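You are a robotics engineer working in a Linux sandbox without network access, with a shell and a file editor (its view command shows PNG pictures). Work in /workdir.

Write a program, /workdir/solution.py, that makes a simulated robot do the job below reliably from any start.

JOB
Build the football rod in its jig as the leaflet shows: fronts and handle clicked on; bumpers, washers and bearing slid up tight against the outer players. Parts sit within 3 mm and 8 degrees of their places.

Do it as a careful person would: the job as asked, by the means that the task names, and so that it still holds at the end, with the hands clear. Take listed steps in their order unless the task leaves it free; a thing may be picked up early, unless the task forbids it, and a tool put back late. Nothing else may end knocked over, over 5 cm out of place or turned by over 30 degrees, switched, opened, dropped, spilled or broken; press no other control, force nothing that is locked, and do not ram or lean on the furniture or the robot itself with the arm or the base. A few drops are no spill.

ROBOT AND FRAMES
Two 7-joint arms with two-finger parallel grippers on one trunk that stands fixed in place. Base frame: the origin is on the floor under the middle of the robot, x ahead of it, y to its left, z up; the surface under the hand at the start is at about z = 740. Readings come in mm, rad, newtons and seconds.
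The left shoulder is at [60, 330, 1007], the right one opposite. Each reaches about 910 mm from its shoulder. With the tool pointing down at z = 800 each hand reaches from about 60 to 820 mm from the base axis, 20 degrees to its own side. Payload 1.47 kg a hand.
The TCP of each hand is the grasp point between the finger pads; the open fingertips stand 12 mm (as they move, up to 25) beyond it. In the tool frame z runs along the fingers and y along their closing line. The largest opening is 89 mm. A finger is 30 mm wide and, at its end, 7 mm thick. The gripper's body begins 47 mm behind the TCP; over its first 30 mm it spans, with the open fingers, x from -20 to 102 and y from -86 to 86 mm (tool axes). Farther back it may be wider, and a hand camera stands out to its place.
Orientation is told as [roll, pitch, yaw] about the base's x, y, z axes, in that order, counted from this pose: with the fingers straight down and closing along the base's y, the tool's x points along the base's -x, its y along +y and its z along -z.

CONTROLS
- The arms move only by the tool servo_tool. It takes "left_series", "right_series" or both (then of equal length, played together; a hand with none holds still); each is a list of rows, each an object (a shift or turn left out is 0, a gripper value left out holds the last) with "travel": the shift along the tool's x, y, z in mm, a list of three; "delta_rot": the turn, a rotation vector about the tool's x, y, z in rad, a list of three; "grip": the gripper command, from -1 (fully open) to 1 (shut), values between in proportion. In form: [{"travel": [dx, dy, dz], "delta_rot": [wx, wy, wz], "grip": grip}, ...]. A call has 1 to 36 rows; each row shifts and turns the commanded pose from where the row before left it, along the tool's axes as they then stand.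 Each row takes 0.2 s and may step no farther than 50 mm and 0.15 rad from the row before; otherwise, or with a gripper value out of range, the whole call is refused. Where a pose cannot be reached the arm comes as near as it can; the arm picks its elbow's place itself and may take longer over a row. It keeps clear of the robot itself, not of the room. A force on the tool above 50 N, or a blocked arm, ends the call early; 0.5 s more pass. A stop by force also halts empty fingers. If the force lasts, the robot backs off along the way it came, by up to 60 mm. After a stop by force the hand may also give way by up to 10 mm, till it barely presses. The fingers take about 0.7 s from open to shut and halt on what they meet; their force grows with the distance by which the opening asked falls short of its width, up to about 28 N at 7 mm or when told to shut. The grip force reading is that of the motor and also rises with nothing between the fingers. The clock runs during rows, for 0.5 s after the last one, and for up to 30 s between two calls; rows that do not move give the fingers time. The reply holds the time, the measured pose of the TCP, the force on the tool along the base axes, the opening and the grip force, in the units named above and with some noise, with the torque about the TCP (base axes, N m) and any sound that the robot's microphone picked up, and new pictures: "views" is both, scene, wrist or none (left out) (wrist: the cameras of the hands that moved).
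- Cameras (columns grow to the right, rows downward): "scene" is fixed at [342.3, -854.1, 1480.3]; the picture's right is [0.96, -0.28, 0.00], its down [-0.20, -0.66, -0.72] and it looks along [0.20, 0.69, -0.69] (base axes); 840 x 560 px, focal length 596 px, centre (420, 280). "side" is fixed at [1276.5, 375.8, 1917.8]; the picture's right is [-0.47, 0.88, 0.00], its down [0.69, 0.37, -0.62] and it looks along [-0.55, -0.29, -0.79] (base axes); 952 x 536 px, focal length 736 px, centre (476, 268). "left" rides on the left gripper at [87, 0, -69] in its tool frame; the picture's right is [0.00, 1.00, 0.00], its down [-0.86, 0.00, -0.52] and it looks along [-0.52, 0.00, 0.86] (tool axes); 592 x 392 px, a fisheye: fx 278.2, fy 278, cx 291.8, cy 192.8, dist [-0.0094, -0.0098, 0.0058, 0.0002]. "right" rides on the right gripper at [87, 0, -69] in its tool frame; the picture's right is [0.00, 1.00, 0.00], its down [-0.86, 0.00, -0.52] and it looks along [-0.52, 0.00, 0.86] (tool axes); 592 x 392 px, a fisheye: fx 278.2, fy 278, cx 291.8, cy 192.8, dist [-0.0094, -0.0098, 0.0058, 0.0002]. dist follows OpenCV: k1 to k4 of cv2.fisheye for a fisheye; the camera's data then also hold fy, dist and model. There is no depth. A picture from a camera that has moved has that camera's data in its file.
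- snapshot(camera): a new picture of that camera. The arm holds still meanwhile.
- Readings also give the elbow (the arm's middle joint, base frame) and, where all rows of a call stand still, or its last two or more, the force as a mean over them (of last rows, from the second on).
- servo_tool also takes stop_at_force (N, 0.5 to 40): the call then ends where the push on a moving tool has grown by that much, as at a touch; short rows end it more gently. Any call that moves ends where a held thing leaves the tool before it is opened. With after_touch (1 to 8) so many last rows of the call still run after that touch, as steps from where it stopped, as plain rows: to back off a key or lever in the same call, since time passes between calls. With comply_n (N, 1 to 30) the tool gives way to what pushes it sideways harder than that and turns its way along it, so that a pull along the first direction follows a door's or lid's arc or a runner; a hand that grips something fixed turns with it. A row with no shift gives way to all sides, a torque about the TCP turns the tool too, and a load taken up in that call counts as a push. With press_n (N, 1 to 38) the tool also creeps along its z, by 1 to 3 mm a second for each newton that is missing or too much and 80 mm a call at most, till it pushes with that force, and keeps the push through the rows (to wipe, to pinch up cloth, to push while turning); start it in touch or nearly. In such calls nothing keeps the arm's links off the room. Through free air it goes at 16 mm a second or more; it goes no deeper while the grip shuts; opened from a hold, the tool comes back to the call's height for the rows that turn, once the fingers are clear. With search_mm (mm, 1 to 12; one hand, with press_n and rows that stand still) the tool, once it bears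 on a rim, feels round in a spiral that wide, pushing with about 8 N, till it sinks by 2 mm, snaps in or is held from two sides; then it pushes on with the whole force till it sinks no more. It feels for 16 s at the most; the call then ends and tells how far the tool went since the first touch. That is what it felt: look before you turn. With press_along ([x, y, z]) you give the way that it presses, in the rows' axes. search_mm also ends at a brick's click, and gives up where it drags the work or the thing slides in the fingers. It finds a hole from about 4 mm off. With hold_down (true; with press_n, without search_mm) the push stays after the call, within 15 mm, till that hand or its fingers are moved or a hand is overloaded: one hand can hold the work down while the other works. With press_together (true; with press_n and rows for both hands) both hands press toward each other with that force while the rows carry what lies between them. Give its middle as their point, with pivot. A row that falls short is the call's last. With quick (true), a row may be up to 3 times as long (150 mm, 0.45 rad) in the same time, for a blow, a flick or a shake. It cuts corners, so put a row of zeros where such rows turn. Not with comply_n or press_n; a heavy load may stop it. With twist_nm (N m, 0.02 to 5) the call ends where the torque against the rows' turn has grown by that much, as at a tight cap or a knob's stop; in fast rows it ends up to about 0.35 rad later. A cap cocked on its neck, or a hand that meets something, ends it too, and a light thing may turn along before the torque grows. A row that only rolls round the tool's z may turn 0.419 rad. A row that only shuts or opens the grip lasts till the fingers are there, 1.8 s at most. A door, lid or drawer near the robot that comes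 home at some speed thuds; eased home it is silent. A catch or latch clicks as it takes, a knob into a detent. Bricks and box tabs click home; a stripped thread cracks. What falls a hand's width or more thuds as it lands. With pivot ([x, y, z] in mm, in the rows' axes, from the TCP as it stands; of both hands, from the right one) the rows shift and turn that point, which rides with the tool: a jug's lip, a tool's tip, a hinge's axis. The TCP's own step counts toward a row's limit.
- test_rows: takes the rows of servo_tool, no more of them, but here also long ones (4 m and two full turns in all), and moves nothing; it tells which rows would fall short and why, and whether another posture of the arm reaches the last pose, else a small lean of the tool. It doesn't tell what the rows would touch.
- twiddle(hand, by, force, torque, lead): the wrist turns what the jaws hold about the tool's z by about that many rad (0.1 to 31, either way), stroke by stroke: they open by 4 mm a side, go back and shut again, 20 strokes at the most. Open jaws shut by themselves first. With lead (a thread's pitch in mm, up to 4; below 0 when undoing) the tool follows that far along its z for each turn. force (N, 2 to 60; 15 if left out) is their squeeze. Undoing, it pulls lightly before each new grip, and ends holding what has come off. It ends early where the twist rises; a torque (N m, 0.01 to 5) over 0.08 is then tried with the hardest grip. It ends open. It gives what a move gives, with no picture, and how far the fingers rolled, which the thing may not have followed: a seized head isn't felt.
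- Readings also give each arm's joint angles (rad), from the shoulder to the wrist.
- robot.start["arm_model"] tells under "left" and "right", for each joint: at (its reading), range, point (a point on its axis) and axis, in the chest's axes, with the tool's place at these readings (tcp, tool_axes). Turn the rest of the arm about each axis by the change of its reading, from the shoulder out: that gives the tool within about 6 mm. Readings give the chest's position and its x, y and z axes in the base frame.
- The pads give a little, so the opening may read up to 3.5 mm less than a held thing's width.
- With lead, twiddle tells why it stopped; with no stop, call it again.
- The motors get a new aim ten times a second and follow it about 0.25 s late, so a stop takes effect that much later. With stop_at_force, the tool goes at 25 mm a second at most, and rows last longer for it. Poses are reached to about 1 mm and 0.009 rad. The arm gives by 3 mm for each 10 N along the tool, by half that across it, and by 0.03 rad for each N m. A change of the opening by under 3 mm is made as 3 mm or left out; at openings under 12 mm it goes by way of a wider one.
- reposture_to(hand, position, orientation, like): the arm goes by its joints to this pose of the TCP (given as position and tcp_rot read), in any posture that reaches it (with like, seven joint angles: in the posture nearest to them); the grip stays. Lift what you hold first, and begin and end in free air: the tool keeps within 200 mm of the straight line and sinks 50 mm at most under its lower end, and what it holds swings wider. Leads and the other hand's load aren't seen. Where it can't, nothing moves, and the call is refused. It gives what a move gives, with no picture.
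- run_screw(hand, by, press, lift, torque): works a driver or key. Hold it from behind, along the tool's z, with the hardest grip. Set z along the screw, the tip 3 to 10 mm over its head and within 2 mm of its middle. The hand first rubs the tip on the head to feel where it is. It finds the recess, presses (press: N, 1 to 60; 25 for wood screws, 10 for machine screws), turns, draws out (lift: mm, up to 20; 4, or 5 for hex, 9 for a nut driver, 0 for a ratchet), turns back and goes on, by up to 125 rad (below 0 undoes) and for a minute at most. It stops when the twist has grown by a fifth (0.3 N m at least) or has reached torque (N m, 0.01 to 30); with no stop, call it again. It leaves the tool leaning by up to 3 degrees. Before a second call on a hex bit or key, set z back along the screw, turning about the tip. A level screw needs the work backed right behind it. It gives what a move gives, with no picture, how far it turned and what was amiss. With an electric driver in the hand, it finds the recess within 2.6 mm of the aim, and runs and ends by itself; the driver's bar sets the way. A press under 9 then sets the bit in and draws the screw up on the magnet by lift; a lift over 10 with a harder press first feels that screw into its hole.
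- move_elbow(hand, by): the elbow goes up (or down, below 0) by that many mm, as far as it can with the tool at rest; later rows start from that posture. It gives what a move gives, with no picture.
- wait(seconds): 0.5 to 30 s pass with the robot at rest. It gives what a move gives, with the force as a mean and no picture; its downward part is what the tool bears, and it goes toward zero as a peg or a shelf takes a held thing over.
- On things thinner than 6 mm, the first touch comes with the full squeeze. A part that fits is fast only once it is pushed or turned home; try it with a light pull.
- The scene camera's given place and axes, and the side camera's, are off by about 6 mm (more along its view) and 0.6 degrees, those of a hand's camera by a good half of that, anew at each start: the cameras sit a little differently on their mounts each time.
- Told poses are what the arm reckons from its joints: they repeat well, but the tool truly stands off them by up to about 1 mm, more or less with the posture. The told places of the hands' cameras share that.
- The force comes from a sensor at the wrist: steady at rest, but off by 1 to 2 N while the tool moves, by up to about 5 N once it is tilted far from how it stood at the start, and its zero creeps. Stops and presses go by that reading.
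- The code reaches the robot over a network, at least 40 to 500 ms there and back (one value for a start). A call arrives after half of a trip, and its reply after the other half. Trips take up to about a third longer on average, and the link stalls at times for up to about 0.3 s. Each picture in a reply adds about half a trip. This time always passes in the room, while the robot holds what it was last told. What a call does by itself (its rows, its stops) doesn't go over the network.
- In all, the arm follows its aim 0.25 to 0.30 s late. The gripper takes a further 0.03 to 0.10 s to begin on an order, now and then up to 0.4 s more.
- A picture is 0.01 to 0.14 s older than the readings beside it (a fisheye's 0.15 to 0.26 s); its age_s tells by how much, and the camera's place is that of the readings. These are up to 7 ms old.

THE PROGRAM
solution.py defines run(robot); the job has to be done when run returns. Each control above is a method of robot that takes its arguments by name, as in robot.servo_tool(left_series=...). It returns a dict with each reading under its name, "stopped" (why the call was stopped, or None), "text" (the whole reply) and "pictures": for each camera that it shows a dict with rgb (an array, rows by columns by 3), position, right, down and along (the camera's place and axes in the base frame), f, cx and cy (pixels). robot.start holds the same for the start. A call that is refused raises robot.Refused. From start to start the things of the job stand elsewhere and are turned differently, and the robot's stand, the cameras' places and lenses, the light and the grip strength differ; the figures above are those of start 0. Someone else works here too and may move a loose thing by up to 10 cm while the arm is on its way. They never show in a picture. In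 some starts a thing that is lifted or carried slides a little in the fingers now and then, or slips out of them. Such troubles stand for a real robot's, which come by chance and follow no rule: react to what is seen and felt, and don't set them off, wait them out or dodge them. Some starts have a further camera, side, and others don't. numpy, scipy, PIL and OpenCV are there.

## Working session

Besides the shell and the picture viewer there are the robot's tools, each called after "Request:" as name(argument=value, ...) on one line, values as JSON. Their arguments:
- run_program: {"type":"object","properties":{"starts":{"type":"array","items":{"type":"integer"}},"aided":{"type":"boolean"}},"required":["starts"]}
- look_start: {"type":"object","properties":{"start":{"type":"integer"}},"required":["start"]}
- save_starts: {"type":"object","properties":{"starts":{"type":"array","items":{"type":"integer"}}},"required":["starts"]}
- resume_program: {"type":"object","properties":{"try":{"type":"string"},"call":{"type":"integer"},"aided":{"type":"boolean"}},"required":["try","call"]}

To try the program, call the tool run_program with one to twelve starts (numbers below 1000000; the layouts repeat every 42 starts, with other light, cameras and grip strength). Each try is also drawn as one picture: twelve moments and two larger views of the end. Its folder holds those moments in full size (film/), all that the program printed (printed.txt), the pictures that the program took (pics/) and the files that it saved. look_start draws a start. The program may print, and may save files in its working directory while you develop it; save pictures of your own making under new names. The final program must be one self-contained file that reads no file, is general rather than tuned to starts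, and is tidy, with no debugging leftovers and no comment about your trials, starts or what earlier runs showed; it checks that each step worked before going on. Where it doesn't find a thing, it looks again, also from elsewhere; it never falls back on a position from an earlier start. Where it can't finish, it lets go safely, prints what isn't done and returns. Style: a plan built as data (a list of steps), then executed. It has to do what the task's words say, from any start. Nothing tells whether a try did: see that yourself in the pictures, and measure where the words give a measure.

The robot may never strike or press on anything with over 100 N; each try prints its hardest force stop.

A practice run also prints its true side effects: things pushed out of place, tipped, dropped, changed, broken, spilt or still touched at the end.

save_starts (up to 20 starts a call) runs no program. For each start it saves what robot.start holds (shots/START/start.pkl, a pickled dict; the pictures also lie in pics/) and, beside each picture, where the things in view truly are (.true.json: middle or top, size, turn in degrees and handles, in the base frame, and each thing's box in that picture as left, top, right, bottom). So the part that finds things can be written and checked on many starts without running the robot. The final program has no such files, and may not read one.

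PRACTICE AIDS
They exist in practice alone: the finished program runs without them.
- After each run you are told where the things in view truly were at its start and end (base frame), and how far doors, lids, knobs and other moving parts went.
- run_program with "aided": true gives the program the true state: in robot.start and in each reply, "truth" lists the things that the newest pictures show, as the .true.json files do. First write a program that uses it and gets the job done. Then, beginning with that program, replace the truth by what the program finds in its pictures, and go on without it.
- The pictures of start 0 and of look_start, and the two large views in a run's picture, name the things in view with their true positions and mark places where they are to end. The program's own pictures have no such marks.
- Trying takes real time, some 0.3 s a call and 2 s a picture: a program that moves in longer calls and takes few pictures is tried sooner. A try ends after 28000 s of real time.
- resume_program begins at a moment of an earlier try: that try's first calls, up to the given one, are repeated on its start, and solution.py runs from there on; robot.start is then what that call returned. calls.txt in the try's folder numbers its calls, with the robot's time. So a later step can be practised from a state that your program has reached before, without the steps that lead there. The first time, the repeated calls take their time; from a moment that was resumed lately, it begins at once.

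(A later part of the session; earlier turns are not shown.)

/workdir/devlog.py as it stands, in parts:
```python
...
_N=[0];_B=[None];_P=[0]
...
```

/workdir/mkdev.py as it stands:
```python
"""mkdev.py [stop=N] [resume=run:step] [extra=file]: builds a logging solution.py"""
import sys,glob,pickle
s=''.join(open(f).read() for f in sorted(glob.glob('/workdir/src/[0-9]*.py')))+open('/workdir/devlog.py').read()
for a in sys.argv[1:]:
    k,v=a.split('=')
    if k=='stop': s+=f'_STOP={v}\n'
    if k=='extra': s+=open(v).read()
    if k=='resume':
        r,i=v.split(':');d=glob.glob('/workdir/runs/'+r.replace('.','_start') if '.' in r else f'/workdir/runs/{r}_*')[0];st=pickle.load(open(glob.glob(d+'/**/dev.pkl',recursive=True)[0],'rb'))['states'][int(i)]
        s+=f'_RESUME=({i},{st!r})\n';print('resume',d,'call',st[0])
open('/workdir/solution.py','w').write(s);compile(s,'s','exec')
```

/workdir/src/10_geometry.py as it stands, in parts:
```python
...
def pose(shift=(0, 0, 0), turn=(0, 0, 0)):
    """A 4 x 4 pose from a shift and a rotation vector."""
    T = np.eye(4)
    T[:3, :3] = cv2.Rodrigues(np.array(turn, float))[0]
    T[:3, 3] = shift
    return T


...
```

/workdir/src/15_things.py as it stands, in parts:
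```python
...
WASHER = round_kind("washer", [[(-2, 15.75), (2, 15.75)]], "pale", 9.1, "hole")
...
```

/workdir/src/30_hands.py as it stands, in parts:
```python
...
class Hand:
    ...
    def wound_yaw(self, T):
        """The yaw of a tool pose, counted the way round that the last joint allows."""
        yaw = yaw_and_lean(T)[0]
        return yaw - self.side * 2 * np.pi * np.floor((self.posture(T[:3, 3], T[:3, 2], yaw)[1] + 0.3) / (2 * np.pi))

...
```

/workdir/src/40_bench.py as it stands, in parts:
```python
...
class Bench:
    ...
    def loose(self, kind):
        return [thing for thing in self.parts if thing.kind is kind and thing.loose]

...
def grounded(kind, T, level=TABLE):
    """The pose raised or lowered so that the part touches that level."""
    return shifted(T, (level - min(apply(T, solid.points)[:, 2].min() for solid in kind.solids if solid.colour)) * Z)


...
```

```bash
cd /workdir && cat src/40_bench.py
```

```text
# ---------------------------------------------------------------- what is known of the table

FLAT = (4, 4, 0.3, 0.003, 0.003, 0.06)
FREE = (8, 8, 8, 0.25, 0.25, 0.25)


class Thing:
    """A thing with its pose, which is None while unknown. It is loose until it is built in."""

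    def __init__(self, kind):
        self.kind, self.pose, self.loose = kind, None, True


class Bench:
    """The things on the table and the two hands over it."""

    def __init__(self, robot):
        self.rig = Rig(robot)
        self.jig, self.rack, self.rest, self.leaflet, self.rod = map(Thing, (JIG, RACK, REST, LEAFLET, ROD))
        self.players = [Thing(kind) for kind in (BACK, FRONT) for _ in NESTS]
        self.fittings = [Thing(kind) for kind, _ in RACK_SEATS]
        self.parts = [*self.players, *self.fittings, self.rod]
        self.outer_nests, self.tried = {}, []

    def hand(self, side):
        return self.rig.left if side > 0 else self.rig.right

    def loose(self, kind):
        return [thing for thing in self.parts if thing.kind is kind and thing.loose]

    def boxes(self, *without, among=None):
        things = among or (*self.parts, self.jig, self.rack, self.rest, self.leaflet)
        return np.array([B for thing in things if thing.pose is not None and thing not in without
                         for B in thing.pose @ thing.kind.boxes]).reshape(-1, 4, 4)

    def room(self, *without):
        """The boxes that a hand must keep clear of."""
        return np.concatenate([[TABLE_BOX], self.boxes(*without)])

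    def fit(self, thing, views, starts, sigma, radii=(8, 5, 3, 2), frame=None):
        return best_fit(views, thing.kind.solids, starts, sigma, radii, self.boxes(thing), frame)

    def drift(self, view):
        """How the jig in this picture stands off its known pose: the error of the arm in this posture."""
        fit = self.fit(self.jig, [view], self.jig.pose, (1.5, 1.5, 0.5, 0, 0, 0.002), (5, 3, 2))
        return fit.pose @ inverse(self.jig.pose) if fit.agreement > 0.55 and fit.count > 50 else np.eye(4)

    def refit(self, thing, view):
        """Corrects the pose of a thing at rest from a close picture. False if it is not there."""
        fits = [self.fit(thing, [view], thing.pose, FLAT, radii, pose(thing.pose[:3, 3]))
                for radii in ((14, 8, 5, 3, 2), (4, 3, 2, 2))]
        fit = max(fits, key=lambda fit: fit.agreement)
        if fit.agreement > 0.45:
            thing.pose = fit.pose
        return fit.agreement > 0.45

    def taken(self, thing, T):
        """Whether another part is already known to lie at T."""
        return any(distance(other.pose, T) < 12 for other in self.parts
                   if other is not thing and other.pose is not None and other.kind is thing.kind)


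# ---------------------------------------------------------------- moving about

HIGH = TABLE + 240


def at_height(T, height):
    return shifted(T, max(height - T[2, 3], 0) * Z)


def high_route(bench, hand, goal, width):
    """Up, across and down, at the lowest height at which the empty hand is clear of all things."""
    start, body, room = hand.aim, hand.boxes(width), bench.room()
    for height in np.arange(min(TABLE + 125, goal[2, 3] + distance(start, goal)), TABLE + 400, 6):
        up, over = (hand.drawn_in(at_height(T, height)) for T in (start, goal))
        if all(clearance(T @ body, room, 15) >= 15 for T in [up, *hand.line(up, hand.yaw, over, 12)[0]]):
            return [T for T, beside in ((up, start), (over, goal)) if distance(T, beside) > 0.5] + [goal]
    raise Trouble("there is no free way for the hand")


CELL = 5.0
GRID = np.moveaxis(np.mgrid[150:1000:CELL, -720:680:CELL], 0, -1)


def paint(image, points, value):
    cv2.fillConvexPoly(image, cv2.convexHull(np.round(points[:, 1::-1]).astype(np.int32)), value)


def height_map(boxes):
    """The top of what stands in or close by each cell of the grid; something flat may lie anywhere."""
    tops = np.full(GRID.shape[:2], TABLE + 4, np.float32)
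    for points in sorted((box_corners([B]) for B in boxes), key=lambda points: points[:, 2].max()):
        paint(tops, (points[:, :2] - GRID[0, 0]) / CELL, max(points[:, 2].max(), TABLE + 4))
    return cv2.dilate(tops, np.ones((5, 5)))


def carrying_map(hand, tops, poses, yaws):
    """For each cell, how high the TCP must be to take these orientations, and the cost: how far the load could fall."""
    heights = []
    for B in hand.boxes(hand.width):
        outlines, shape = [box_corners([B]) @ T[:3, :3].T for T in poses], np.zeros((141, 141), np.uint8)
        for points in outlines:
            paint(shape, points / CELL + 70, 1)
        heights.append(cv2.dilate(tops, shape) - np.min(outlines, axis=(0, 1))[2] + 15)
    heights = np.max(heights, axis=0)
    near_edge = (GRID[..., 0] < 290) | (np.abs(GRID[..., 1]) > 540)
    costs = 1 + (cv2.blur(heights, (7, 7)) - heights.min()) / 6 + 3 * near_edge
    for T, yaw in zip(poses, yaws):
        stretch, turn = hand.posture(np.dstack([GRID, heights]), T[:3, 2], yaw)
        out_of_reach = np.maximum(stretch - SPAN - 4, 0) + (np.abs(turn - 3) > 3)
        costs += 30 * out_of_reach + 0.08 * np.maximum(FOLDED - stretch, 0)
    return heights.ravel(), costs.ravel()


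def cheapest_ways(costs, T):
    """The cost of getting from the cell under T to every cell, and the cell that each is entered from."""
    cells = np.arange(costs.size).reshape(GRID.shape[:2])
    links = [(cells[:-1], cells[1:], 1), (cells[:, :-1], cells[:, 1:], 1),
             (cells[:-1, :-1], cells[1:, 1:], 1.41), (cells[:-1, 1:], cells[1:, :-1], 1.41)]
    graph = sum(csr_matrix((length * (costs[a] + costs[b]).ravel() / 2, (a.ravel(), b.ravel())), (costs.size,) * 2)
                for a, b, length in links)
    return dijkstra(graph, False, np.linalg.norm(GRID - T[:2, 3], axis=-1).argmin(), True)


def low_route(bench, hand, start, goal):
    """The way for a loaded hand: low, round things rather than over them, turning where there is room."""
    tops = height_map(bench.boxes(hand.load))
    turning, end_yaw = hand.line(start, hand.yaw, goal, np.inf)
    turning = [start, *turning]
    yaws = np.linspace(hand.yaw, end_yaw, len(turning))
    first, swing, last = (carrying_map(hand, tops, turning[part], yaws[part])
                          for part in (np.s_[:1], np.s_[:], np.s_[-1:]))
    (coming, back), (going, on) = cheapest_ways(first[1], start), cheapest_ways(last[1], goal)
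    spot = np.argmin(1.001 * coming + going + len(turning) * swing[1])

    def stand(T, cell, height):
        return shifted(T, (*GRID.reshape(-1, 2)[cell], height) - T[:3, 3])

    def leg(T, heights, links):
        cells = [spot]
        while links[cells[-1]] >= 0:
            cells.append(links[cells[-1]])
        poses = [stand(T, cells[i], heights[cells[max(i - 3, 0):i + 4]].max()) for i in range(0, len(cells) - 2, 3)]
        return poses + [at_height(T, heights[cells[-5:]].max())]

    swung = [stand(T, spot, swing[0][spot]) for T in turning] if len(turning) > 2 else []
    path = [start]
    for T in [*leg(start, first[0], back)[::-1], *swung, *leg(goal, last[0], on)]:
        if distance(T, path[-1]) > 3 or angle_between(T, path[-1]) > 0.02:
            path.append(T)
    return path[1:] + [goal]


def park(bench, hand):
    goal = tool_pose((330, hand.side * 480, HIGH), hand.side * np.pi / 2)
    if distance(hand.tool, goal) > 20:
        go(bench, hand, goal)


def go(bench, hand, goal, width=None):
    """Takes an empty hand to a pose. A long way is made high up by the joints, as is any with a twisted arm."""
    if distance(hand.tool, goal) > 200 or hand.twist > 0.8:
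        if hand.tool[2, 3] < HIGH - 30:
            hand.move(hand.drawn_in(at_height(hand.aim, HIGH)))
        if hand.tool[2, 3] > HIGH - 90:
            hand.swing(hand.drawn_in(tool_pose((*backed(goal, WRIST)[:2, 3], HIGH), yaw_and_lean(goal)[0])))
    stopped = hand.move(*high_route(bench, hand, goal, width or hand.width), width=width)
    if distance(hand.tool, goal) > 8 or angle_between(hand.tool, goal) > 0.1:
        hand.ease_arm()
        raise Trouble(f"the {hand.name} hand did not arrive ({stopped})")


def travel(bench, hand, goal, width=None):
    """Takes the hand to a pose, with the other one out of its way."""
    park(bench, bench.hand(-hand.side))
    go(bench, hand, goal, width)


def viewpoint(bench, hand, point, away, yaws, leans=(0, 0.3, 0.6)):
    """A free tool pose from which the camera sees the point from that far away, or None."""
    outward = np.cross(unit((point - hand.shoulder) * (1, 1, 0)), Z)
    for lean, yaw in product(leans, yaws):
        T = tool_pose(point, yaw, lean * outward) @ pose(away * np.array([0.34, 0, -0.94]) - CAMERA)
        if hand.reaches(T) and clearance(T @ gripper_boxes(OPEN), bench.room(), 15) >= 15:
            return T
    return None


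def look_at(bench, point, away, yaws=(np.pi, 0, np.pi / 2, -np.pi / 2), leans=(0, 0.3, 0.6), hands=None):
    """A picture of the point from the nearest hand that can take it."""
    for hand in hands or sorted(bench.rig.hands, key=lambda hand: np.linalg.norm(hand.tool[:3, 3] - point)):
        T = viewpoint(bench, hand, point, away, yaws, leans)
        if T is not None:
            travel(bench, hand, T, max(hand.width, 60))
            return hand.look()
    raise Trouble("no hand can look there")


# ---------------------------------------------------------------- finding things

def turns(count, T):
    return [pose(turn=(0, 0, 2 * np.pi * i / count)) @ T for i in range(count)]


def askew(most, step, height):
    return [flat_pose(0, 0, height, yaw) for yaw in np.arange(-most, most + step / 2, step)]


def stances(kind):
    """The ways a part can rest on the table over the origin, in groups that differ only by a turn."""
    if kind in (BACK, FRONT):
        ways = [(48, (0, 0, 0)), (48, np.pi * X)]
    elif kind is HANDLE:
        ways = [(48, (0, 0, 0))]
    else:
        ways = [(24, (0, 0, 0)), (1, -np.pi / 2 * X), (12, -0.85 * X)]
    return [turns(count, grounded(kind, pose(turn=turn))) for count, turn in ways]


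def grounded(kind, T, level=TABLE):
    """The pose raised or lowered so that the part touches that level."""
    return shifted(T, (level - min(apply(T, solid.points)[:, 2].min() for solid in kind.solids if solid.colour)) * Z)


def levelled(kind, T):
    """The pose with the part's axis, or its face, turned level or upright, whichever is nearer."""
    axis = T[:3, 2] if kind in (BACK, FRONT) else T[:3, 1]
    goal = np.sign(axis[2]) * Z if abs(axis[2]) > 0.7 else unit(axis * (1, 1, 0))
    middle = box_corners(T @ kind.boxes).mean(0)
    return pose(middle, unit(np.cross(axis, goal)) * np.arccos(min(axis @ goal, 1))) @ pose(-middle) @ T


def find_jig(bench):
    """Finds the jig in the hands' pictures, from higher up if need be."""
    views = [hand.view(bench.rig.reading["pictures"][hand.name]) for hand in bench.rig.hands]
    for y in (None, 0, 200, -200):
        if y is not None:
            views = [look_at(bench, np.array([520, y, TABLE]), 400, (0, np.pi / 2, -np.pi / 2))]
        for view in views:
            found = Scan(view, (570, 30), (140, 250), TABLE + RIM, 215).run(JIG.solids, askew(0.2, 0.025, TABLE))
            if found and found[0][0] > 0.65:
                bench.jig.pose = bench.fit(bench.jig, [view], found[0][1], (5, 5, 0, 0, 0, 0.03)).pose
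                return
    raise Trouble("the jig is not to be seen")


def calibrate(bench, side):
    """Learns from pictures of an outer nest how a hand's camera sits on its mount, and just where that nest is."""
    hand, jig = bench.hand(side), bench.jig
    nest = apply(jig.pose, (0, side * NESTS[0], RIM))
    views = [look_at(bench, nest, 145, [side * yaw], [lean], [hand])
             for yaw, lean in ((0.3, 0), (np.pi / 2, 0), (np.pi, 0), (np.pi, 0.5))]
    starts = [jig.pose @ pose((x, y, 0)) for x, y in product((-7, 0, 7), repeat=2)]
    start = bench.fit(jig, views[2:3], starts, (6, 6, 3, 0, 0, 0.02), (14, 8, 5, 3)).pose
    start = shifted(start, (TABLE - start[2, 3]) * Z)
    fit = Fit(views, JIG.solids, lambda x, view: inverse(view.told @ pose(x[4:7], x[7:])) @ start @ flat_pose(*x[:4]),
              (5, 5, 1, 0.02, 4, 4, 4, 0.01, 0.01, 0.01), (24, 14, 8, 5, 3, 2))
    if fit.agreement < 0.65:
        raise Trouble("the pictures of the jig do not agree")
    hand.mount, seen = pose(fit.x[4:7], fit.x[7:]), start @ flat_pose(*fit.x[:4])
    bench.outer_nests[side] = apply(seen, side * NESTS[0] * Y)
    left, right = (bench.outer_nests.get(end, apply(seen, end * NESTS[0] * Y)) for end in (1, -1))
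    jig.pose = flat_pose(*(left + right) / 2, np.arctan2(right[0] - left[0], left[1] - right[1]))


def find_rack_and_rod(bench):
    """Finds the rack with the fittings and the rod on its rest; the leaflet stands behind that."""
    jig = bench.jig.pose
    for side, away, y in ((-1, 300, -40), (1, 260, 0), (-1, 230, -90)):
        view = look_at(bench, apply(jig, (120, y, 24)), away, [0], hands=[bench.hand(side)])
        racks = Scan(view, apply(jig, (125, -45, 0)), (70, 140), TABLE + 24, 215).run(
            FULL_RACK, askew(0.21, 0.015, TABLE))
        rods = Scan(view, apply(jig, (205, -40, 0)), (70, 140), TABLE + 28, ROD_END).run(
            ROD_WITH_REST, askew(0.12, 0.008, TABLE + ROD_ON_REST))
        if racks[0][0] > 0.42 and rods[0][0] > 0.42:
            break
    else:
        raise Trouble("the rack and the rod are not to be seen")
    bench.rack.pose = fit_pose([view], FULL_RACK, racks[0][1], (4, 4, 0, 0, 0, 0.02), (5, 3, 2), bench.boxes()).pose
    for thing, (_, seat) in zip(bench.fittings, RACK_SEATS):
        thing.pose = bench.rack.pose @ seat
    bench.rod.pose = fit_pose([view], ROD_WITH_REST, rods[0][1], (3, 0, 0, 0, 0, 0.01), (4, 3, 2)).pose
    bench.leaflet.pose = shifted(bench.rod.pose, -ROD_ON_REST * Z)
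    find_sleeve(bench)
    bench.rest.pose = bench.leaflet.pose = shifted(bench.rod.pose, -ROD_ON_REST * Z)


def rod_through(left, right, y):
    """The pose of a rod through two points that have its point y midway between them."""
    along = unit(left - right)
    across = unit(np.cross(along, Z))
    T = pose((left + right) / 2 - y * along)
    T[:3, :3] = np.c_[across, along, np.cross(across, along)]
    return T


def look_across_rod(bench, side, point):
    return [look_at(bench, point, 230, side * np.array(yaws), hands=[bench.hand(side)])
            for yaws in ((0, 0.6), (np.pi, 2.5))]


def find_strayed_rod(bench):
    """Finds the rod anywhere from the leaflet to the front of the jig: its black end, then the gleam of the other."""
    length, heights, others = 2 * ROD_END - SLEEVE, TABLE + np.arange(ROD_RADIUS, 100, 14), bench.boxes(bench.rod)

    def best(fits):
        fits = [fit for fit in fits if fit.count > 100 and fit.agreement > 0.5]
        if not fits:
            raise Trouble("the rod is not to be seen")
        return max(fits, key=lambda fit: fit.agreement).pose

    middle = np.array([bench.jig.pose[0, 3] + 110, bench.rod.pose[1, 3] - length / 2, TABLE + 30])
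    views = look_across_rod(bench, -1, middle)
    scans = (Scan(view, middle, (190, 105), height, SLEEVE) for view, height in product(views, heights))
    sleeve = best(fit_pose(views, SLEEVE_END, T, (5, 4, 10, 0.06, 0, 0.04), (14, 8, 5, 3, 2), others)
                  for scan in scans for _, T in scan.run(SLEEVE_END, askew(0.2, 0.05, scan.height))[:2])
    near, (x, y, _) = at_height(sleeve, heights[0])[:3, 3], apply(sleeve, length * Y)
    views = look_across_rod(bench, 1, np.array([x, y, TABLE + 30]))
    starts = [rod_through(near + length * unit((x + aside, y, height) - near), near, 0)
              for aside, height in product(range(-32, 33, 8), heights)]
    fits = [fit_pose(views, GLEAM, T, (0, 0, 0, 0.008, 0, 0.008), (10, 6, 3, 2), others, pose(near)) for T in starts]
    far = best(fit for fit in fits if apply(fit.pose, length / 2 * Y)[2] > TABLE + 4) @ pose(length / 2 * Y)
    bench.rod.pose = rod_through(at_height(far, heights[0])[:3, 3], near, 0)


def find_sleeve(bench):
    """Fixes the rod's place along its length by its black end."""
    rod = bench.rod
    sleeve = rod.pose @ pose((0, SLEEVE / 2 - ROD_END, 0))
    view = look_at(bench, sleeve[:3, 3], 220, (0, -np.pi / 2), hands=[bench.rig.right])
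    scan = Scan(view, sleeve[:3, 3], (30, 140), sleeve[2, 3], SLEEVE)
    for _, T in scan.run(SLEEVE_END, [shifted(sleeve, sleeve[:3, 3] * (-1, -1, 0))])[:4]:
        fit = best_fit([view], SLEEVE_END, [T @ pose(x * X) for x in (-5, 0, 5)], (3, 3, 0, 0, 0, 0.005), (5, 3, 2))
        along = apply(inverse(sleeve), fit.pose[:3, 3])
        if fit.agreement > 0.55 and abs(along[0]) < 8:
            rod.pose = rod.pose @ pose((0, along[1], 0))
            return
    raise Trouble("the rod's black end is not to be seen")


def spot_players(bench, view, middle, reach):
    """Notes where the halves that are not known yet lie in a picture, each right side up."""
    for _ in range(2):
        scan = Scan(view, middle, reach, TABLE + 10, 60, bench.boxes(among=bench.players))
        for score, T in scan.run(BACK.solids, turns(48, pose(TABLE * Z)), "orange"):
            T = fit_pose([view], BACK.solids, T, FLAT, (5, 3, 2)).pose
            unknown = [thing for thing in bench.loose(FRONT if striped(view, T) else BACK) if thing.pose is None]
            if score > 0.4 and unknown and clearance(T @ BACK.boxes, bench.boxes(), 1) > -4:
                fit = bench.fit(unknown[0], [view], T, FLAT, (4, 3, 2))
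                if fit.agreement > 0.5:
                    unknown[0].pose = fit.pose


def find_players(bench, kind, side):
    """Looks over one side of the table for the halves that lie there."""
    for x, y, yaw in ((520, 330, 0), (450, 280, np.pi), (640, 460, 0), (400, 480, np.pi)):
        if all(thing.pose is not None for thing in bench.loose(kind)):
            return
        view = look_at(bench, np.array([x, side * y, TABLE]), 340, [yaw, side * np.pi / 2], hands=[bench.hand(side)])
        spot_players(bench, view, (580, side * 340), (320, 280))


def identify(bench, thing, views, guess):
    """The pose of the thing if close pictures show it resting anywhere near the guess, else None."""
    kind, room = thing.kind, bench.room(thing)
    starts = [guess @ pose(turn=tilt * X) for tilt in (0, -0.7, 0.7)]
    near_tall = clearance(guess @ kind.boxes, bench.boxes(among=[bench.jig, bench.rod]), 70) < 70
    for rise, view in product((0, PLATE, 30, BED + 8)[:4 if near_tall else 2], views):
        masks = () if rise else bench.boxes(thing, among=bench.parts)
        scan = Scan(view, guess[:3, 3], (35, 35), TABLE + rise + 12, 60, masks)
        starts += [T for group in stances(kind)
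                   for _, T in scan.run(kind.solids, [shifted(T, rise * Z) for T in group])]
    if kind is HANDLE:
        starts += [T @ pose(turn=np.pi * Z) for T in starts]
    fits = [bench.fit(thing, views, T, FREE, (12, 8, 5, 3, 2, 2)) for T in starts]
    fits = [fit for fit in fits if fit.count > 40 and -15 < clearance(fit.pose @ kind.boxes, room, 7) < 7
            and not bench.taken(thing, fit.pose)]
    best = max(fits, key=lambda fit: fit.all_round - 20 / fit.count, default=None)
    if best is None or best.all_round - 20 / best.count < 0.45:
        return None
    flat = levelled(kind, best.pose)
    for level in (TABLE, TABLE + RACK_FLOOR, TABLE + PLATE):
        T = grounded(kind, flat, level)
        if distance(T, flat) < 4 and angle_between(T, best.pose) < 0.2 and -3 < clearance(T @ kind.boxes, room, 2) < 1:
            fit = bench.fit(thing, views, T, FLAT, (4, 3, 2), pose(T[:3, 3]))
            if fit.all_round > best.all_round - 0.15:
                return fit.pose
    return max(best.pose, grounded(kind, best.pose), key=lambda T: T[2, 3])


def examine(bench, thing, guess):
    """Looks closely from two sides at what may be the thing; it may have shifted a stand as it fell. True if it is."""
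    with suppress(Trouble):
        views = [look_at(bench, guess[:3, 3], 170, yaws)
                 for yaws in ((np.pi, 0, 0.8, -0.8), (np.pi / 2, -np.pi / 2, 2.4, -2.4))]
        for stand in (bench.rack, bench.rest):
            fit = bench.fit(stand, views, [stand.pose @ pose(x * X) for x in (-12, -6, 0, 6, 12)],
                            (5, 1, 0, 0, 0, 0.02), (5, 3, 2))
            if fit.agreement > 0.5 and fit.count > 250 and distance(fit.pose, stand.pose) > 3:
                stand.pose = fit.pose
        thing.pose = identify(bench, thing, views, guess)
    return thing.pose is not None


def candidates(bench, thing, view, middle):
    """Poses at which a picture may show the thing, the likeliest first."""
    masks = np.concatenate([bench.boxes(among=bench.parts), bench.boxes(among=[bench.jig])[1:]])
    scan, colour = Scan(view, middle, (170, 170), TABLE + 12, 60, masks), "orange" if thing in bench.players else None
    fits = [bench.fit(thing, [view], T, (3, 3, 8, 0.1, 0.1, 0.1), (4, 3, 2, 2))
            for group in stances(thing.kind)
            for score, T in scan.run(thing.kind.solids, group, colour)[:6] if score > 0.3]
    return [fit.pose for fit in sorted(fits, key=lambda fit: -fit.all_round)
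            if fit.all_round > 0.4 and fit.pose[0, 3] > TABLE_EDGE]


def search(bench, thing, last):
    """Looks for a part, first round the pose where it was last and then over the whole table."""
    thing.pose, near, tried = None, last[:2, 3], []
    places = sorted(product((330, 520, 720), (-480, -240, 0, 240, 480)), key=lambda place: np.linalg.norm(place - near))
    sweep = [(place, (0, np.pi / 2, -np.pi / 2, np.pi)) for place in (near, *places)]
    for place, yaws in [(near, (np.pi, 0.8, -0.8)), *sweep]:
        with suppress(Trouble):
            guesses = candidates(bench, thing, look_at(bench, np.array([*place, TABLE]), 260, yaws), place)
            for T in guesses[:2] + [last]:
                if all(distance(T, other) > 20 for other in tried):
                    tried.append(T)
                    if examine(bench, thing, T):
                        return
    raise Trouble(f"a {thing.kind.name} is nowhere to be seen")


def look_round(bench, point):
    """Sees whether the loose parts near a point still lie where they were, and looks for those that do not."""
    for thing in [*bench.players, *bench.fittings]:
        if thing.loose and thing.pose is not None and np.linalg.norm(thing.pose[:3, 3] - point) < 170:
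            if not bench.refit(thing, look_at(bench, thing.pose[:3, 3], 180)):
                search(bench, thing, thing.pose)
```

```bash
cd /workdir && cat src/70_plan.py && cat lg.sh && cat x_fault.py && W=170 ./lg.sh 035.141 "STEP 16" "STEP 17" q | tail -60
```

```text
# ---------------------------------------------------------------- the plan

LEFT, RIGHT = 1, -1
ATTEMPTS = 10
Step = namedtuple("Step", "name action arguments remedy", defaults=[None])  # the remedy goes before each new attempt
PLAN = [
    Step("find the jig", find_jig, ()),
    Step("learn the left camera", calibrate, (LEFT,)),
    Step("learn the right camera", calibrate, (RIGHT,)),
    Step("find the rack and the rod", find_rack_and_rod, ()),
    Step("find the backs", find_players, (BACK, RIGHT)),
    Step("find the fronts", find_players, (FRONT, LEFT)),
    Step("lay the left back in its nest", seat_back, (NESTS[0],)),
    Step("lay the middle back in its nest", seat_back, (NESTS[1],)),
    Step("lay the right back in its nest", seat_back, (NESTS[2],)),
    Step("lay the rod over the pins", lay_rod, ()),
    Step("click the right front on", click_front, (NESTS[2],)),
    Step("click the middle front on", click_front, (NESTS[1],)),
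    Step("click the left front on", click_front, (NESTS[0],)),
    Step("slide the left bumper on", fit_ring, (BUMPER, LEFT), keep_seated),
    Step("slide the right bumper on", fit_ring, (BUMPER, RIGHT), keep_seated),
    Step("slide the left washer on", fit_ring, (WASHER, LEFT), keep_seated),
    Step("slide the right washer on", fit_ring, (WASHER, RIGHT), keep_seated),
    Step("slide the bearing on", fit_ring, (BEARING, RIGHT), keep_seated),
    Step("click the handle on", click_handle, (), keep_seated),
    Step("see that the right side is still tight", fit_ring, (BEARING, RIGHT), keep_seated),
    Step("see that the left side is still tight", fit_ring, (WASHER, LEFT), keep_seated),
]


def empty_hands(bench):
    """Sets what a hand holds down on the free table, or else lowers it where it is till it touches, and lets go."""
    rig = bench.rig
    for hand in rig.hands:
        if hand.load and hand.lost_load:
            hand.load = None
        if hand.load not in (None, bench.rod):
            with suppress(Exception):
                put_aside(bench, hand)
    holding = [hand for hand in rig.hands if hand.load]
    if holding:
        rig.move({hand: [shifted(hand.aim, -120 * Z)] for hand in holding}, 5, stop_at_force=4)
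        for hand in holding:
            hand.load = None
        rig.grip(holding, max(hand.width for hand in holding) + 12)
        rig.move({hand: [backed(hand.aim, HOVER)] for hand in holding}, 20)


def perform(bench, step):
    """Does a step, trying again from what is then seen if it goes wrong. False if it stays undone."""
    for attempt in range(ATTEMPTS):
        try:
            if attempt and step.remedy:
                step.remedy(bench)
            step.action(bench, *step.arguments)
            return True
        except Exception as trouble:
            print(f"{step.name}: {trouble}")
            empty_hands(bench)
    return False


def run(robot):
    bench = Bench(robot)
    undone = list(PLAN)
    while undone and perform(bench, undone[0]):
        undone.pop(0)
    for hand in bench.rig.hands:
        with suppress(Exception):
            park(bench, hand)
    print("Not done: " + "; ".join(step.name for step in undone) if undone else "The football rod is built.")
#!/bin/bash
# lg.sh run[.start] fromRegex toRegex [q|j]: part of the log; q leaves the moves out, j shows joints
case $1 in *.*) d=/workdir/runs/${1/./_start};; *) d=$(ls -d /workdir/runs/${1}* | head -1);; esac
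f=$(find $d -name dev.log)
if [ "$4" = q ]; then sed -n "/$2/,/$3/p" $f | grep -v -e "^    #[^'\"]*$" -e "^  look #" -e "in drift" -e "FORCE'\]$" | sed -e 's/ j=\[[^]]*\]//' | cut -c1-${W:-200}
elif [ "$4" = j ]; then sed -n "/$2/,/$3/p" $f | grep -e "^    #" -e "^[^ ]" | sed -e 's/lean=\[ *-\?0\.0\?1\? *-\?0\.0\?1\? *\] //' -e 's/ w=.* j=/ j=/' | cut -c1-${W:-200}
else sed -n "/$2/,/$3/p" $f | sed -e 's/lean=\[ *-\?0\.0\?1\? *-\?0\.0\?1\? *\] //' -e 's/ j=\[[^]]*\]//' | cut -c1-${W:-200}; fi

import random as _random
_FAULTS={'washer':2,'bearing':1,'handle':1,'bumper':1}
_DONE=set();_move=Hand.move;_STEP=[None,0]
class _Budget(BaseException): pass
def _fmove(self,*goals,**k):
    fr=_sys._getframe(1)
    if fr.f_code.co_name=='carry' and k.get("step")==16 and len(goals)>8 and _FAULTS.get(self.load.kind.name,0)>0 and _STEP[0] not in _DONE and fr.f_back.f_code.co_name in('start_on_rod','lay_half'):
        rnd=_random.Random(str(self.tool.round(1)));_FAULTS[self.load.kind.name]-=1;_DONE.add(_STEP[0])
        n=rnd.randrange(1,len(goals)-1);s=_move(self,*goals[:n],**k)
        if s and s!='out of reach': return s
        _move(self,*goals[n:n+2],step=16,width=self.width+8);print(f'  FAULT {self.load.kind.name} at {self.load.pose[:3,3].round()}')
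        return 'the held thing left the tool'
    return _move(self,*goals,**k)
Hand.move=_fmove
_look2=Hand.look
def _blook(self):
    if _N[0]-_STEP[1]>330: raise _Budget()
    return _look2(self)
Hand.look=_blook
_perform2=perform
def perform(bench,step):
    _STEP[:]=step.name,_N[0]
    try: r=_perform2(bench,step)
    except _Budget:
        print('GAVE UP '+step.name);r=False;_STEP[1]=_N[0];_empty(bench)
    return r or step.action in(fit_ring,click_handle) and 'see that' not in step.name and 'handle' not in step.name
  fit rest in examine a=0.60/18 d=[ 2.3 -0.4 -0. ] [0.  0.  0.5] at [782.9  43.5 740. ] 
  examine: washer at [ 596.9 -372.9  742.1] x[ 1. -0.  0.] y[ 0. -0. -1.]  (3s)
slide the right washer on: no washer can be taken hold of
  relay: False (11s)
  rake: False
  candidates: [[597.0, -373.0, 742.0], [606.0, -369.0, 750.0], [688.0, -196.0, 755.0]] (1s)
  fit rack in examine a=0.20/6 d=[3.5 0.  0. ] [-0.   0.   0.6] at [702.4  49.1 740. ] 
  fit rest in examine a=0.60/19 d=[-0.6 -0.2 -0. ] [ 0.  -0.  -0.1] at [785.9  43.6 740. ] 
  examine: washer at [ 597.  -372.6  742.1] x[1.   0.04 0.  ] y[ 0. -0. -1.]  (3s)
slide the right washer on: no washer can be taken hold of
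  relay: False (11s)
  rake: False
  candidates: [[597.0, -373.0, 742.0], [603.0, -372.0, 755.0], [602.0, -371.0, 752.0]] (1s)
  fit rack in examine a=0.16/6 d=[3.5 0.  0. ] [-0.   0.   0.6] at [702.4  49.1 740. ] 
  fit rest in examine a=0.60/17 d=[-0.9 -0.3 -0. ] [ 0.   0.  -0.2] at [785.7  43.5 740. ] 
  examine: washer at [ 597.  -372.7  742.1] x[1.   0.01 0.  ] y[ 0.  0. -1.]  (3s)
slide the right washer on: no washer can be taken hold of
  relay: False (11s)
  rake: False
  candidates: [[597.0, -372.0, 743.0], [606.0, -369.0, 751.0], [603.0, -372.0, 757.0]] (1s)
  fit rack in examine a=0.16/6 d=[-0.3  0.  -0. ] [ 0. -0. -0.] at [704.7  49.  740. ] 
  fit rest in examine a=0.60/18 d=[ 2.  -0.3 -0. ] [0.  0.  0.4] at [782.6  43.6 740. ] 
  examine: washer at [ 596.7 -372.9  742.1] x[ 1.   -0.02  0.  ] y[ 0.  0. -1.]  (3s)
slide the right washer on: no washer can be taken hold of
  relay: False (11s)
  rake: False
  candidates: [[603.0, -368.0, 742.0], [607.0, -369.0, 751.0], [688.0, -311.0, 755.0]] (1s)
  fit rack in examine a=0.28/9 d=[3.1 0.  0. ] [-0.   0.   0.5] at [702.1  49.2 740. ] 
  fit rest in examine a=0.64/18 d=[-0.4 -0.2 -0. ] [ 0.   0.  -0.1] at [786.2  43.6 740. ] 
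  examine: washer at [ 596.9 -372.8  742.1] x[1.   0.01 0.  ] y[ 0.  0. -1.]  (3s)
slide the right washer on: no washer can be taken hold of
  relay: False (12s)
  rake: False
  candidates: [[597.0, -372.0, 742.0], [606.0, -369.0, 751.0], [603.0, -371.0, 758.0]] (1s)
  fit rack in examine a=0.16/6 d=[-0.1  0.  -0. ] [ 0. -0. -0.] at [704.9  49.  740. ] 
  fit rest in examine a=0.60/18 d=[-0.3 -0.1 -0. ] [ 0.  0. -0.] at [786.3  43.7 740. ] 
  examine: washer at [ 596.9 -373.   742.1] x[1.   0.04 0.  ] y[ 0. -0. -1.]  (3s)
slide the right washer on: no washer can be taken hold of
  relay: False (12s)
  rake: False
  candidates: [[597.0, -373.0, 742.0], [604.0, -372.0, 757.0], [606.0, -370.0, 751.0]] (1s)
  fit rack in examine a=0.16/8 d=[0.5 0.  0. ] [-0.   0.   0.1] at [699.4  49.2 740. ] 
  fit rest in examine a=0.60/18 d=[ 2.5 -0.3 -0. ] [0.  0.  0.5] at [783.   43.6 740. ] 
  examine: washer at [ 596.9 -372.6  742.1] x[ 1. -0.  0.] y[ 0. -0. -1.]  (3s)
slide the right washer on: no washer can be taken hold of
  relay: False (12s)
  rake: False
  candidates: [[597.0, -372.0, 743.0], [591.0, -337.0, 750.0], [604.0, -372.0, 757.0]] (1s)
  fit rack in examine a=0.16/7 d=[3. 0. 0.] [-0.   0.   0.5] at [702.   49.1 740. ] 
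  fit rest in examine a=0.52/18 d=[-0.8 -0.  -0. ] [ 0.  -0.  -0.1] at [785.8  43.8 740. ] 
  examine: washer at [ 596.8 -372.8  742.1] x[ 1.   -0.06  0.  ] y[ 0.  0. -1.]  (3s)
slide the right washer on: no washer can be taken hold of
  relay: False (13s)
  rake: False
  candidates: [[597.0, -373.0, 743.0], [605.0, -368.0, 752.0], [689.0, -311.0, 756.0]] (1s)
  fit rack in examine a=0.24/7 d=[-0.2  0.   0. ] [-0.  0. -0.] at [704.8  49.1 740. ] 
  fit rest in examine a=0.60/18 d=[ 2.8 -0.2 -0. ] [ 0.  -0.   0.6] at [783.4  43.7 740. ] 
  examine: washer at [ 597.  -372.8  742.1] x[ 1.   -0.03  0.  ] y[ 0. -0. -1.]  (3s)
slide the right washer on: no washer can be taken hold of
Not done: slide the right washer on; slide the bearing on; click the handle on; see that the right side is still tight; see that the left side is still tight
```

```bash
cd /workdir && d=runs/035_start141; ls $d; sed -n '400,410p' $d/calls.txt | cut -c1-200; tail -3 $d/calls.txt | cut -c1-200; W=200 ./lg.sh 035.141 "STEP 16" "STEP 17" | grep -n -e '#40[0-9]' -e 'no washer' | head -20; cat x_rod.py; sed -n 1,140p src/30_hands.py
```

```text
calls.txt
dev.log
dev.pkl
film
film.png
pics
printed.txt
solution.py
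400 757.8 s servo_tool
401 758.2 s snapshot
402 760.9 s servo_tool
403 761.2 s snapshot
404 765.0 s servo_tool
405 765.4 s snapshot
406 769.7 s servo_tool
407 774.5 s reposture_to
408 775.4 s servo_tool
409 778.8 s reposture_to
410 779.8 s servo_tool
566 1182.2 s servo_tool
567 1187.0 s reposture_to
568 1187.8 s servo_tool
55:    #400 758s r n=2  p=[598.8 -374.2 915.3] yaw=3.14 w=60.0 g=0.1 F=[0.0 0.4 -0.3] 
56:  look #401 right by look_at/search w=60.0
58:    #402 761s r n=3  p=[569.0 -373.1 833.7] yaw=3.14 w=60.0 g=0.1 F=[0.4 0.7 -0.4] 
59:  look #403 right by look_at/examine w=60.0
60:    #404 765s r n=15  p=[596.9 -344.2 833.2] yaw=1.57 w=60.0 g=0.0 F=[0.0 0.3 -0.2] 
61:  look #405 right by look_at/examine w=60.0
65:slide the right washer on: no washer can be taken hold of
66:    #406 770s r n=4  p=[596.1 -343.4 979.9] yaw=1.57 w=60.0 g=0.0 F=[0.1 0.5 -0.6] 
67:    #407 swing right p=[ 330. -480.  980.]
68:    #408 775s r n=1  p=[330.0 -479.7 980.9] yaw=-1.57 w=60.0 g=0.1 F=[0.1 0.2 -0.2] 
69:    #409 swing left p=[560. 270. 980.]
94:slide the right washer on: no washer can be taken hold of
123:slide the right washer on: no washer can be taken hold of
152:slide the right washer on: no washer can be taken hold of
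181:slide the right washer on: no washer can be taken hold of
210:slide the right washer on: no washer can be taken hold of
239:slide the right washer on: no washer can be taken hold of
268:slide the right washer on: no washer can be taken hold of
297:slide the right washer on: no washer can be taken hold of

import random as _random
_mr=move_rod;_ONCE=[1]
def move_rod(bench,poses):
    if _ONCE[0] and len(poses)==3:
        _ONCE[0]=0;rig=bench.rig;rnd=_random.Random(str(rig.left.tool.round(1)));s=rnd.uniform(.05,1)
        mid=shifted(poses[0],s*(poses[1][:3,3]-poses[0][:3,3]));_mr(bench,[poses[0],mid])
        hs=rnd.choice([rig.hands,rig.hands,[rig.left],[rig.right]]);rig.grip(hs,30);rig.grip(hs,0);print(f'FAULT rod {[h.name for h in hs]} at {mid[:3,3].round()}')
        return _mr(bench,[])
    return _mr(bench,poses)
_wrap('find_strayed_rod',lambda r,b:_show(b.rod))
_wrap('sight_holes',lambda r,b:f'roll {r:.2f} {_show(b.rod)}')
_STEP=[0];_look2=Hand.look
class _Budget(BaseException): pass
def _blook(self):
    if _N[0]>480: raise SystemError('budget')
    return _look2(self)
Hand.look=_blook


# ---------------------------------------------------------------- the hands

OPEN = 88.8
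SPAN = 636.0
FOLDED = 260.0
WRIST = 247.0
CAMERA = np.array([87.0, 0.0, -69.0])


class Trouble(Exception):
    """A step went otherwise than planned."""


def tip_length(width):
    """How far the fingertips stand beyond the TCP at an opening."""
    return np.sqrt(55.0 ** 2 - (width / 2 - 9.0) ** 2) - 29.9


def finger_boxes(width):
    """The fingers, their links and the palm, in the tool's frame."""
    half, tip = width / 2, tip_length(width)
    parts = [((-15, 15), (half, half + 7), (tip - 10, tip)), ((-15, 15), (half, half + 12), (tip - 45, tip - 10)),
             ((-16, 16), (half - 2, half + 24), (tip - 60, tip - 45)),
             ((-18, 18), (0, half + 45), (tip - 105, tip - 60))]
    return np.array([box(xs, side * np.array(ys), zs) for xs, ys, zs in parts for side in (-1, 1)])


@lru_cache(64)
def gripper_boxes(width):
    body = [box((-20, 102), (-50, 50), (-77, -47)), box((-45, 110), (-52, 52), (-140, -77)),
            box((-60, 60), (-60, 60), (-300, -140))]
    return np.concatenate([finger_boxes(width), body])


def tool_pose(position, yaw, lean=(0, 0, 0)):
    """Fingers down, turned by yaw and then leant by a rotation vector of the base frame."""
    return pose(position, lean) @ pose(turn=(0, 0, yaw)) @ TOOL_DOWN


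def yaw_and_lean(T):
    axis = np.cross(-Z, T[:3, 2])
    lean = unit(axis) * np.arctan2(np.linalg.norm(axis), -T[2, 2])
    return yaw_of(pose(turn=-lean) @ T @ TOOL_DOWN), lean


class Hand:
    """One arm with its gripper and camera. load is the thing it holds, held that thing's pose in the tool's frame."""

    def __init__(self, rig, name):
        self.rig, self.name = rig, name
        self.side = 1 if name == "left" else -1
        self.shoulder = np.add(rig.reading["chest position"], rig.reading["arm_model"][name]["point"][0])
        self.mount, self.balance = np.eye(4), white_balance(rig.reading["pictures"][name])
        self.load, self.held = None, None
        self.aim = self.tool
        self.yaw = self.wound_yaw(self.aim)

    @property
    def tool(self):
        turn = Rotation.from_euler("xyz", self.rig.reading[self.name + "_tcp_rot"]).as_rotvec()
        return pose(self.rig.reading[self.name + "_position"], turn) @ TOOL_DOWN

    @property
    def width(self):
        return self.rig.reading[self.name + "_width"]

    @property
    def shut(self):
        return self.width < 2

    @property
    def grip_force(self):
        return self.rig.reading[self.name + "_grip_force"]

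    @property
    def lost_load(self):
        """Whether the fingers have nothing to press on. Rubber is held too softly to tell by the force."""
        return self.shut or (self.grip_force < 3 and self.load.kind is not BUMPER)

    @property
    def force(self):
        return np.array(self.rig.reading[self.name + "_wrist_force"], float)

    @property
    def twist(self):
        """How far the upper arm is rolled from the posture with the elbow up. Rows let it drift."""
        return abs(self.rig.reading[self.name + "_joint angles"][2])

    def posture(self, position, axis, yaw):
        """How far the wrist is from the shoulder (up to 648 mm) and the last joint from its stop (0 to 2 pi)."""
        out = position - WRIST * axis - self.shoulder
        along = out @ axis
        aside = np.sqrt(np.maximum(np.sum(out ** 2, -1) - along ** 2, 0))
        return np.hypot(along, aside - 76), self.side * (yaw - np.arctan2(out[..., 1], out[..., 0]))

    def wound_yaw(self, T):
        """The yaw of a tool pose, counted the way round that the last joint allows."""
        yaw = yaw_and_lean(T)[0]
        return yaw - self.side * 2 * np.pi * np.floor((self.posture(T[:3, 3], T[:3, 2], yaw)[1] + 0.3) / (2 * np.pi))

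    def stretch(self, T):
        return self.posture(T[:3, 3], T[:3, 2], 0)[0]

    def reaches(self, T, span=SPAN):
        stretch, turn = self.posture(T[:3, 3], T[:3, 2], self.wound_yaw(T))
        from_other_arm = np.linalg.norm(T[:2, 3] - self.shoulder[:2] * (1, -1))
        return 165 < stretch < span and 0.12 < turn < 2 * np.pi - 0.45 and from_other_arm > 280

    def drawn_in(self, T):
        """The tool pose, moved level toward the shoulder if it is out of reach."""
        return shifted(T, 1.2 * max(self.stretch(T) - SPAN - 4, 0) * unit((self.shoulder - T[:3, 3]) * (1, 1, 0)))

    def boxes(self, width):
        """The gripper at an opening, with its load, in the tool's frame."""
        gripper = gripper_boxes(round(width))
        return np.concatenate([gripper, self.held @ self.load.kind.boxes]) if self.load else gripper

    def line(self, start, yaw, goal, step, count=None):
        """Poses from start to goal, turning the way that the wrist allows, and the yaw at the end."""
        lean, (end_yaw, end_lean) = yaw_and_lean(start)[1], yaw_and_lean(goal)
        turn = wrap(end_yaw - yaw)
        if abs(turn) > 0.35:
            turn = self.wound_yaw(goal) - yaw
        swing = np.hypot(turn, np.linalg.norm(end_lean - lean)) + 0.4 * min(abs(turn), np.linalg.norm(end_lean - lean))
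        count = count or int(max(distance(start, goal) / step, swing / 0.13)) + 1
        shift, tilt = goal[:3, 3] - start[:3, 3], end_lean - lean
        poses = [tool_pose(start[:3, 3] + shift * s, yaw + turn * s, lean + tilt * s)
                 for s in np.arange(1, count + 1) / count]
        return poses, yaw + turn

    def move(self, *goals, step=45.0, width=None, **options):
        return self.rig.move({self: goals}, step, width, **options)

    def settle(self, goal, tolerance=0.5):
        return self.rig.settle({self: goal}, tolerance)

    def swing(self, goal):
        """Goes by the joints to a pose high in the air with the fingers down, and ends with the elbow up."""
```

```bash
cd /workdir && cat > x_141.py <<'EOF'

_Bench3=Bench
def Bench(robot):
    b=_Bench3(robot);_N[0]=405
    w=min(b.loose(WASHER),key=lambda t:abs(t.pose[1,3]-b.jig.pose[1,3]-229)<30)
    w.pose=grounded(WASHER,pose((596.9,-372.9,742),-np.pi/2*X))
    for h in b.rig.hands: h.aim=h.tool;h.yaw=h.wound_yaw(h.aim)
    return b
EOF
python mkdev.py resume=035.141:16 extra=x_141.py stop=17
```

```text
resume /workdir/runs/035_start141 call 361
```

Request:
resume_program(try="035_start141", call=405)

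```text
start 141: the program ran to its end; ended at 899 s after 64 calls; force stops 0; side effects: none; picture: runs/036_start141/film.png
truly, at the start (base frame, mm): player back middle [516.0, -200.0, 747.0], turned -99.0 degrees; player back middle [433.0, -342.0, 747.0], turned -14.0 degrees; player back middle [583.0, -360.0, 747.0], turned 104.0 degrees; football rod middle [787.0, 43.0, 772.0], turned 178.0 degrees; rod washer middle [712.0, 239.0, 764.0], turned 178.0 degrees; rod bumper middle [710.0, 190.0, 763.0], turned 178.0 degrees; rod bumper middle [708.0, 125.0, 763.0], turned 178.0 degrees; rod washer middle [706.0, 75.0, 764.0], turned 178.0 degrees; rod bearing middle [705.0, 20.0, 767.0], turned 178.0 degrees; player front middle [720.0, 546.0, 747.0], turned 47.0 degrees; player front middle [378.0, 360.0, 747.0], turned -53.0 degrees; player front middle [668.0, 385.0, 747.0], turned 25.0 degrees; rod handle middle [701.0, -95.0, 764.0], turned 178.0 degrees; fittings rack middle [704.0, 50.0, 749.0], turned -92.0 degrees
truly, at the end (base frame, mm): player back middle [582.0, 270.0, 789.0], turned -90.0 degrees; player back middle [582.0, 85.0, 789.0], turned -90.0 degrees; player back middle [582.0, -100.0, 789.0], turned -90.0 degrees; football rod middle [596.0, -24.0, 796.0], turned 0.0 degrees; rod washer middle [596.0, 316.0, 795.0], turned -180.0 degrees; rod bumper middle [596.0, 301.0, 795.0], turned -180.0 degrees; rod bumper middle [596.0, -129.0, 795.0], turned -180.0 degrees; rod washer middle [596.0, -144.0, 795.0], turned 180.0 degrees; rod bearing middle [706.0, 20.0, 767.0], turned 178.0 degrees; player front middle [582.0, 270.0, 803.0], turned -90.0 degrees; player front middle [582.0, -100.0, 803.0], turned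 -90.0 degrees; player front middle [582.0, 85.0, 803.0], turned -89.0 degrees; rod handle middle [701.0, -95.0, 764.0], turned 178.0 degrees
#469 slide the bearing on; click the handle on; see that the right side is
```

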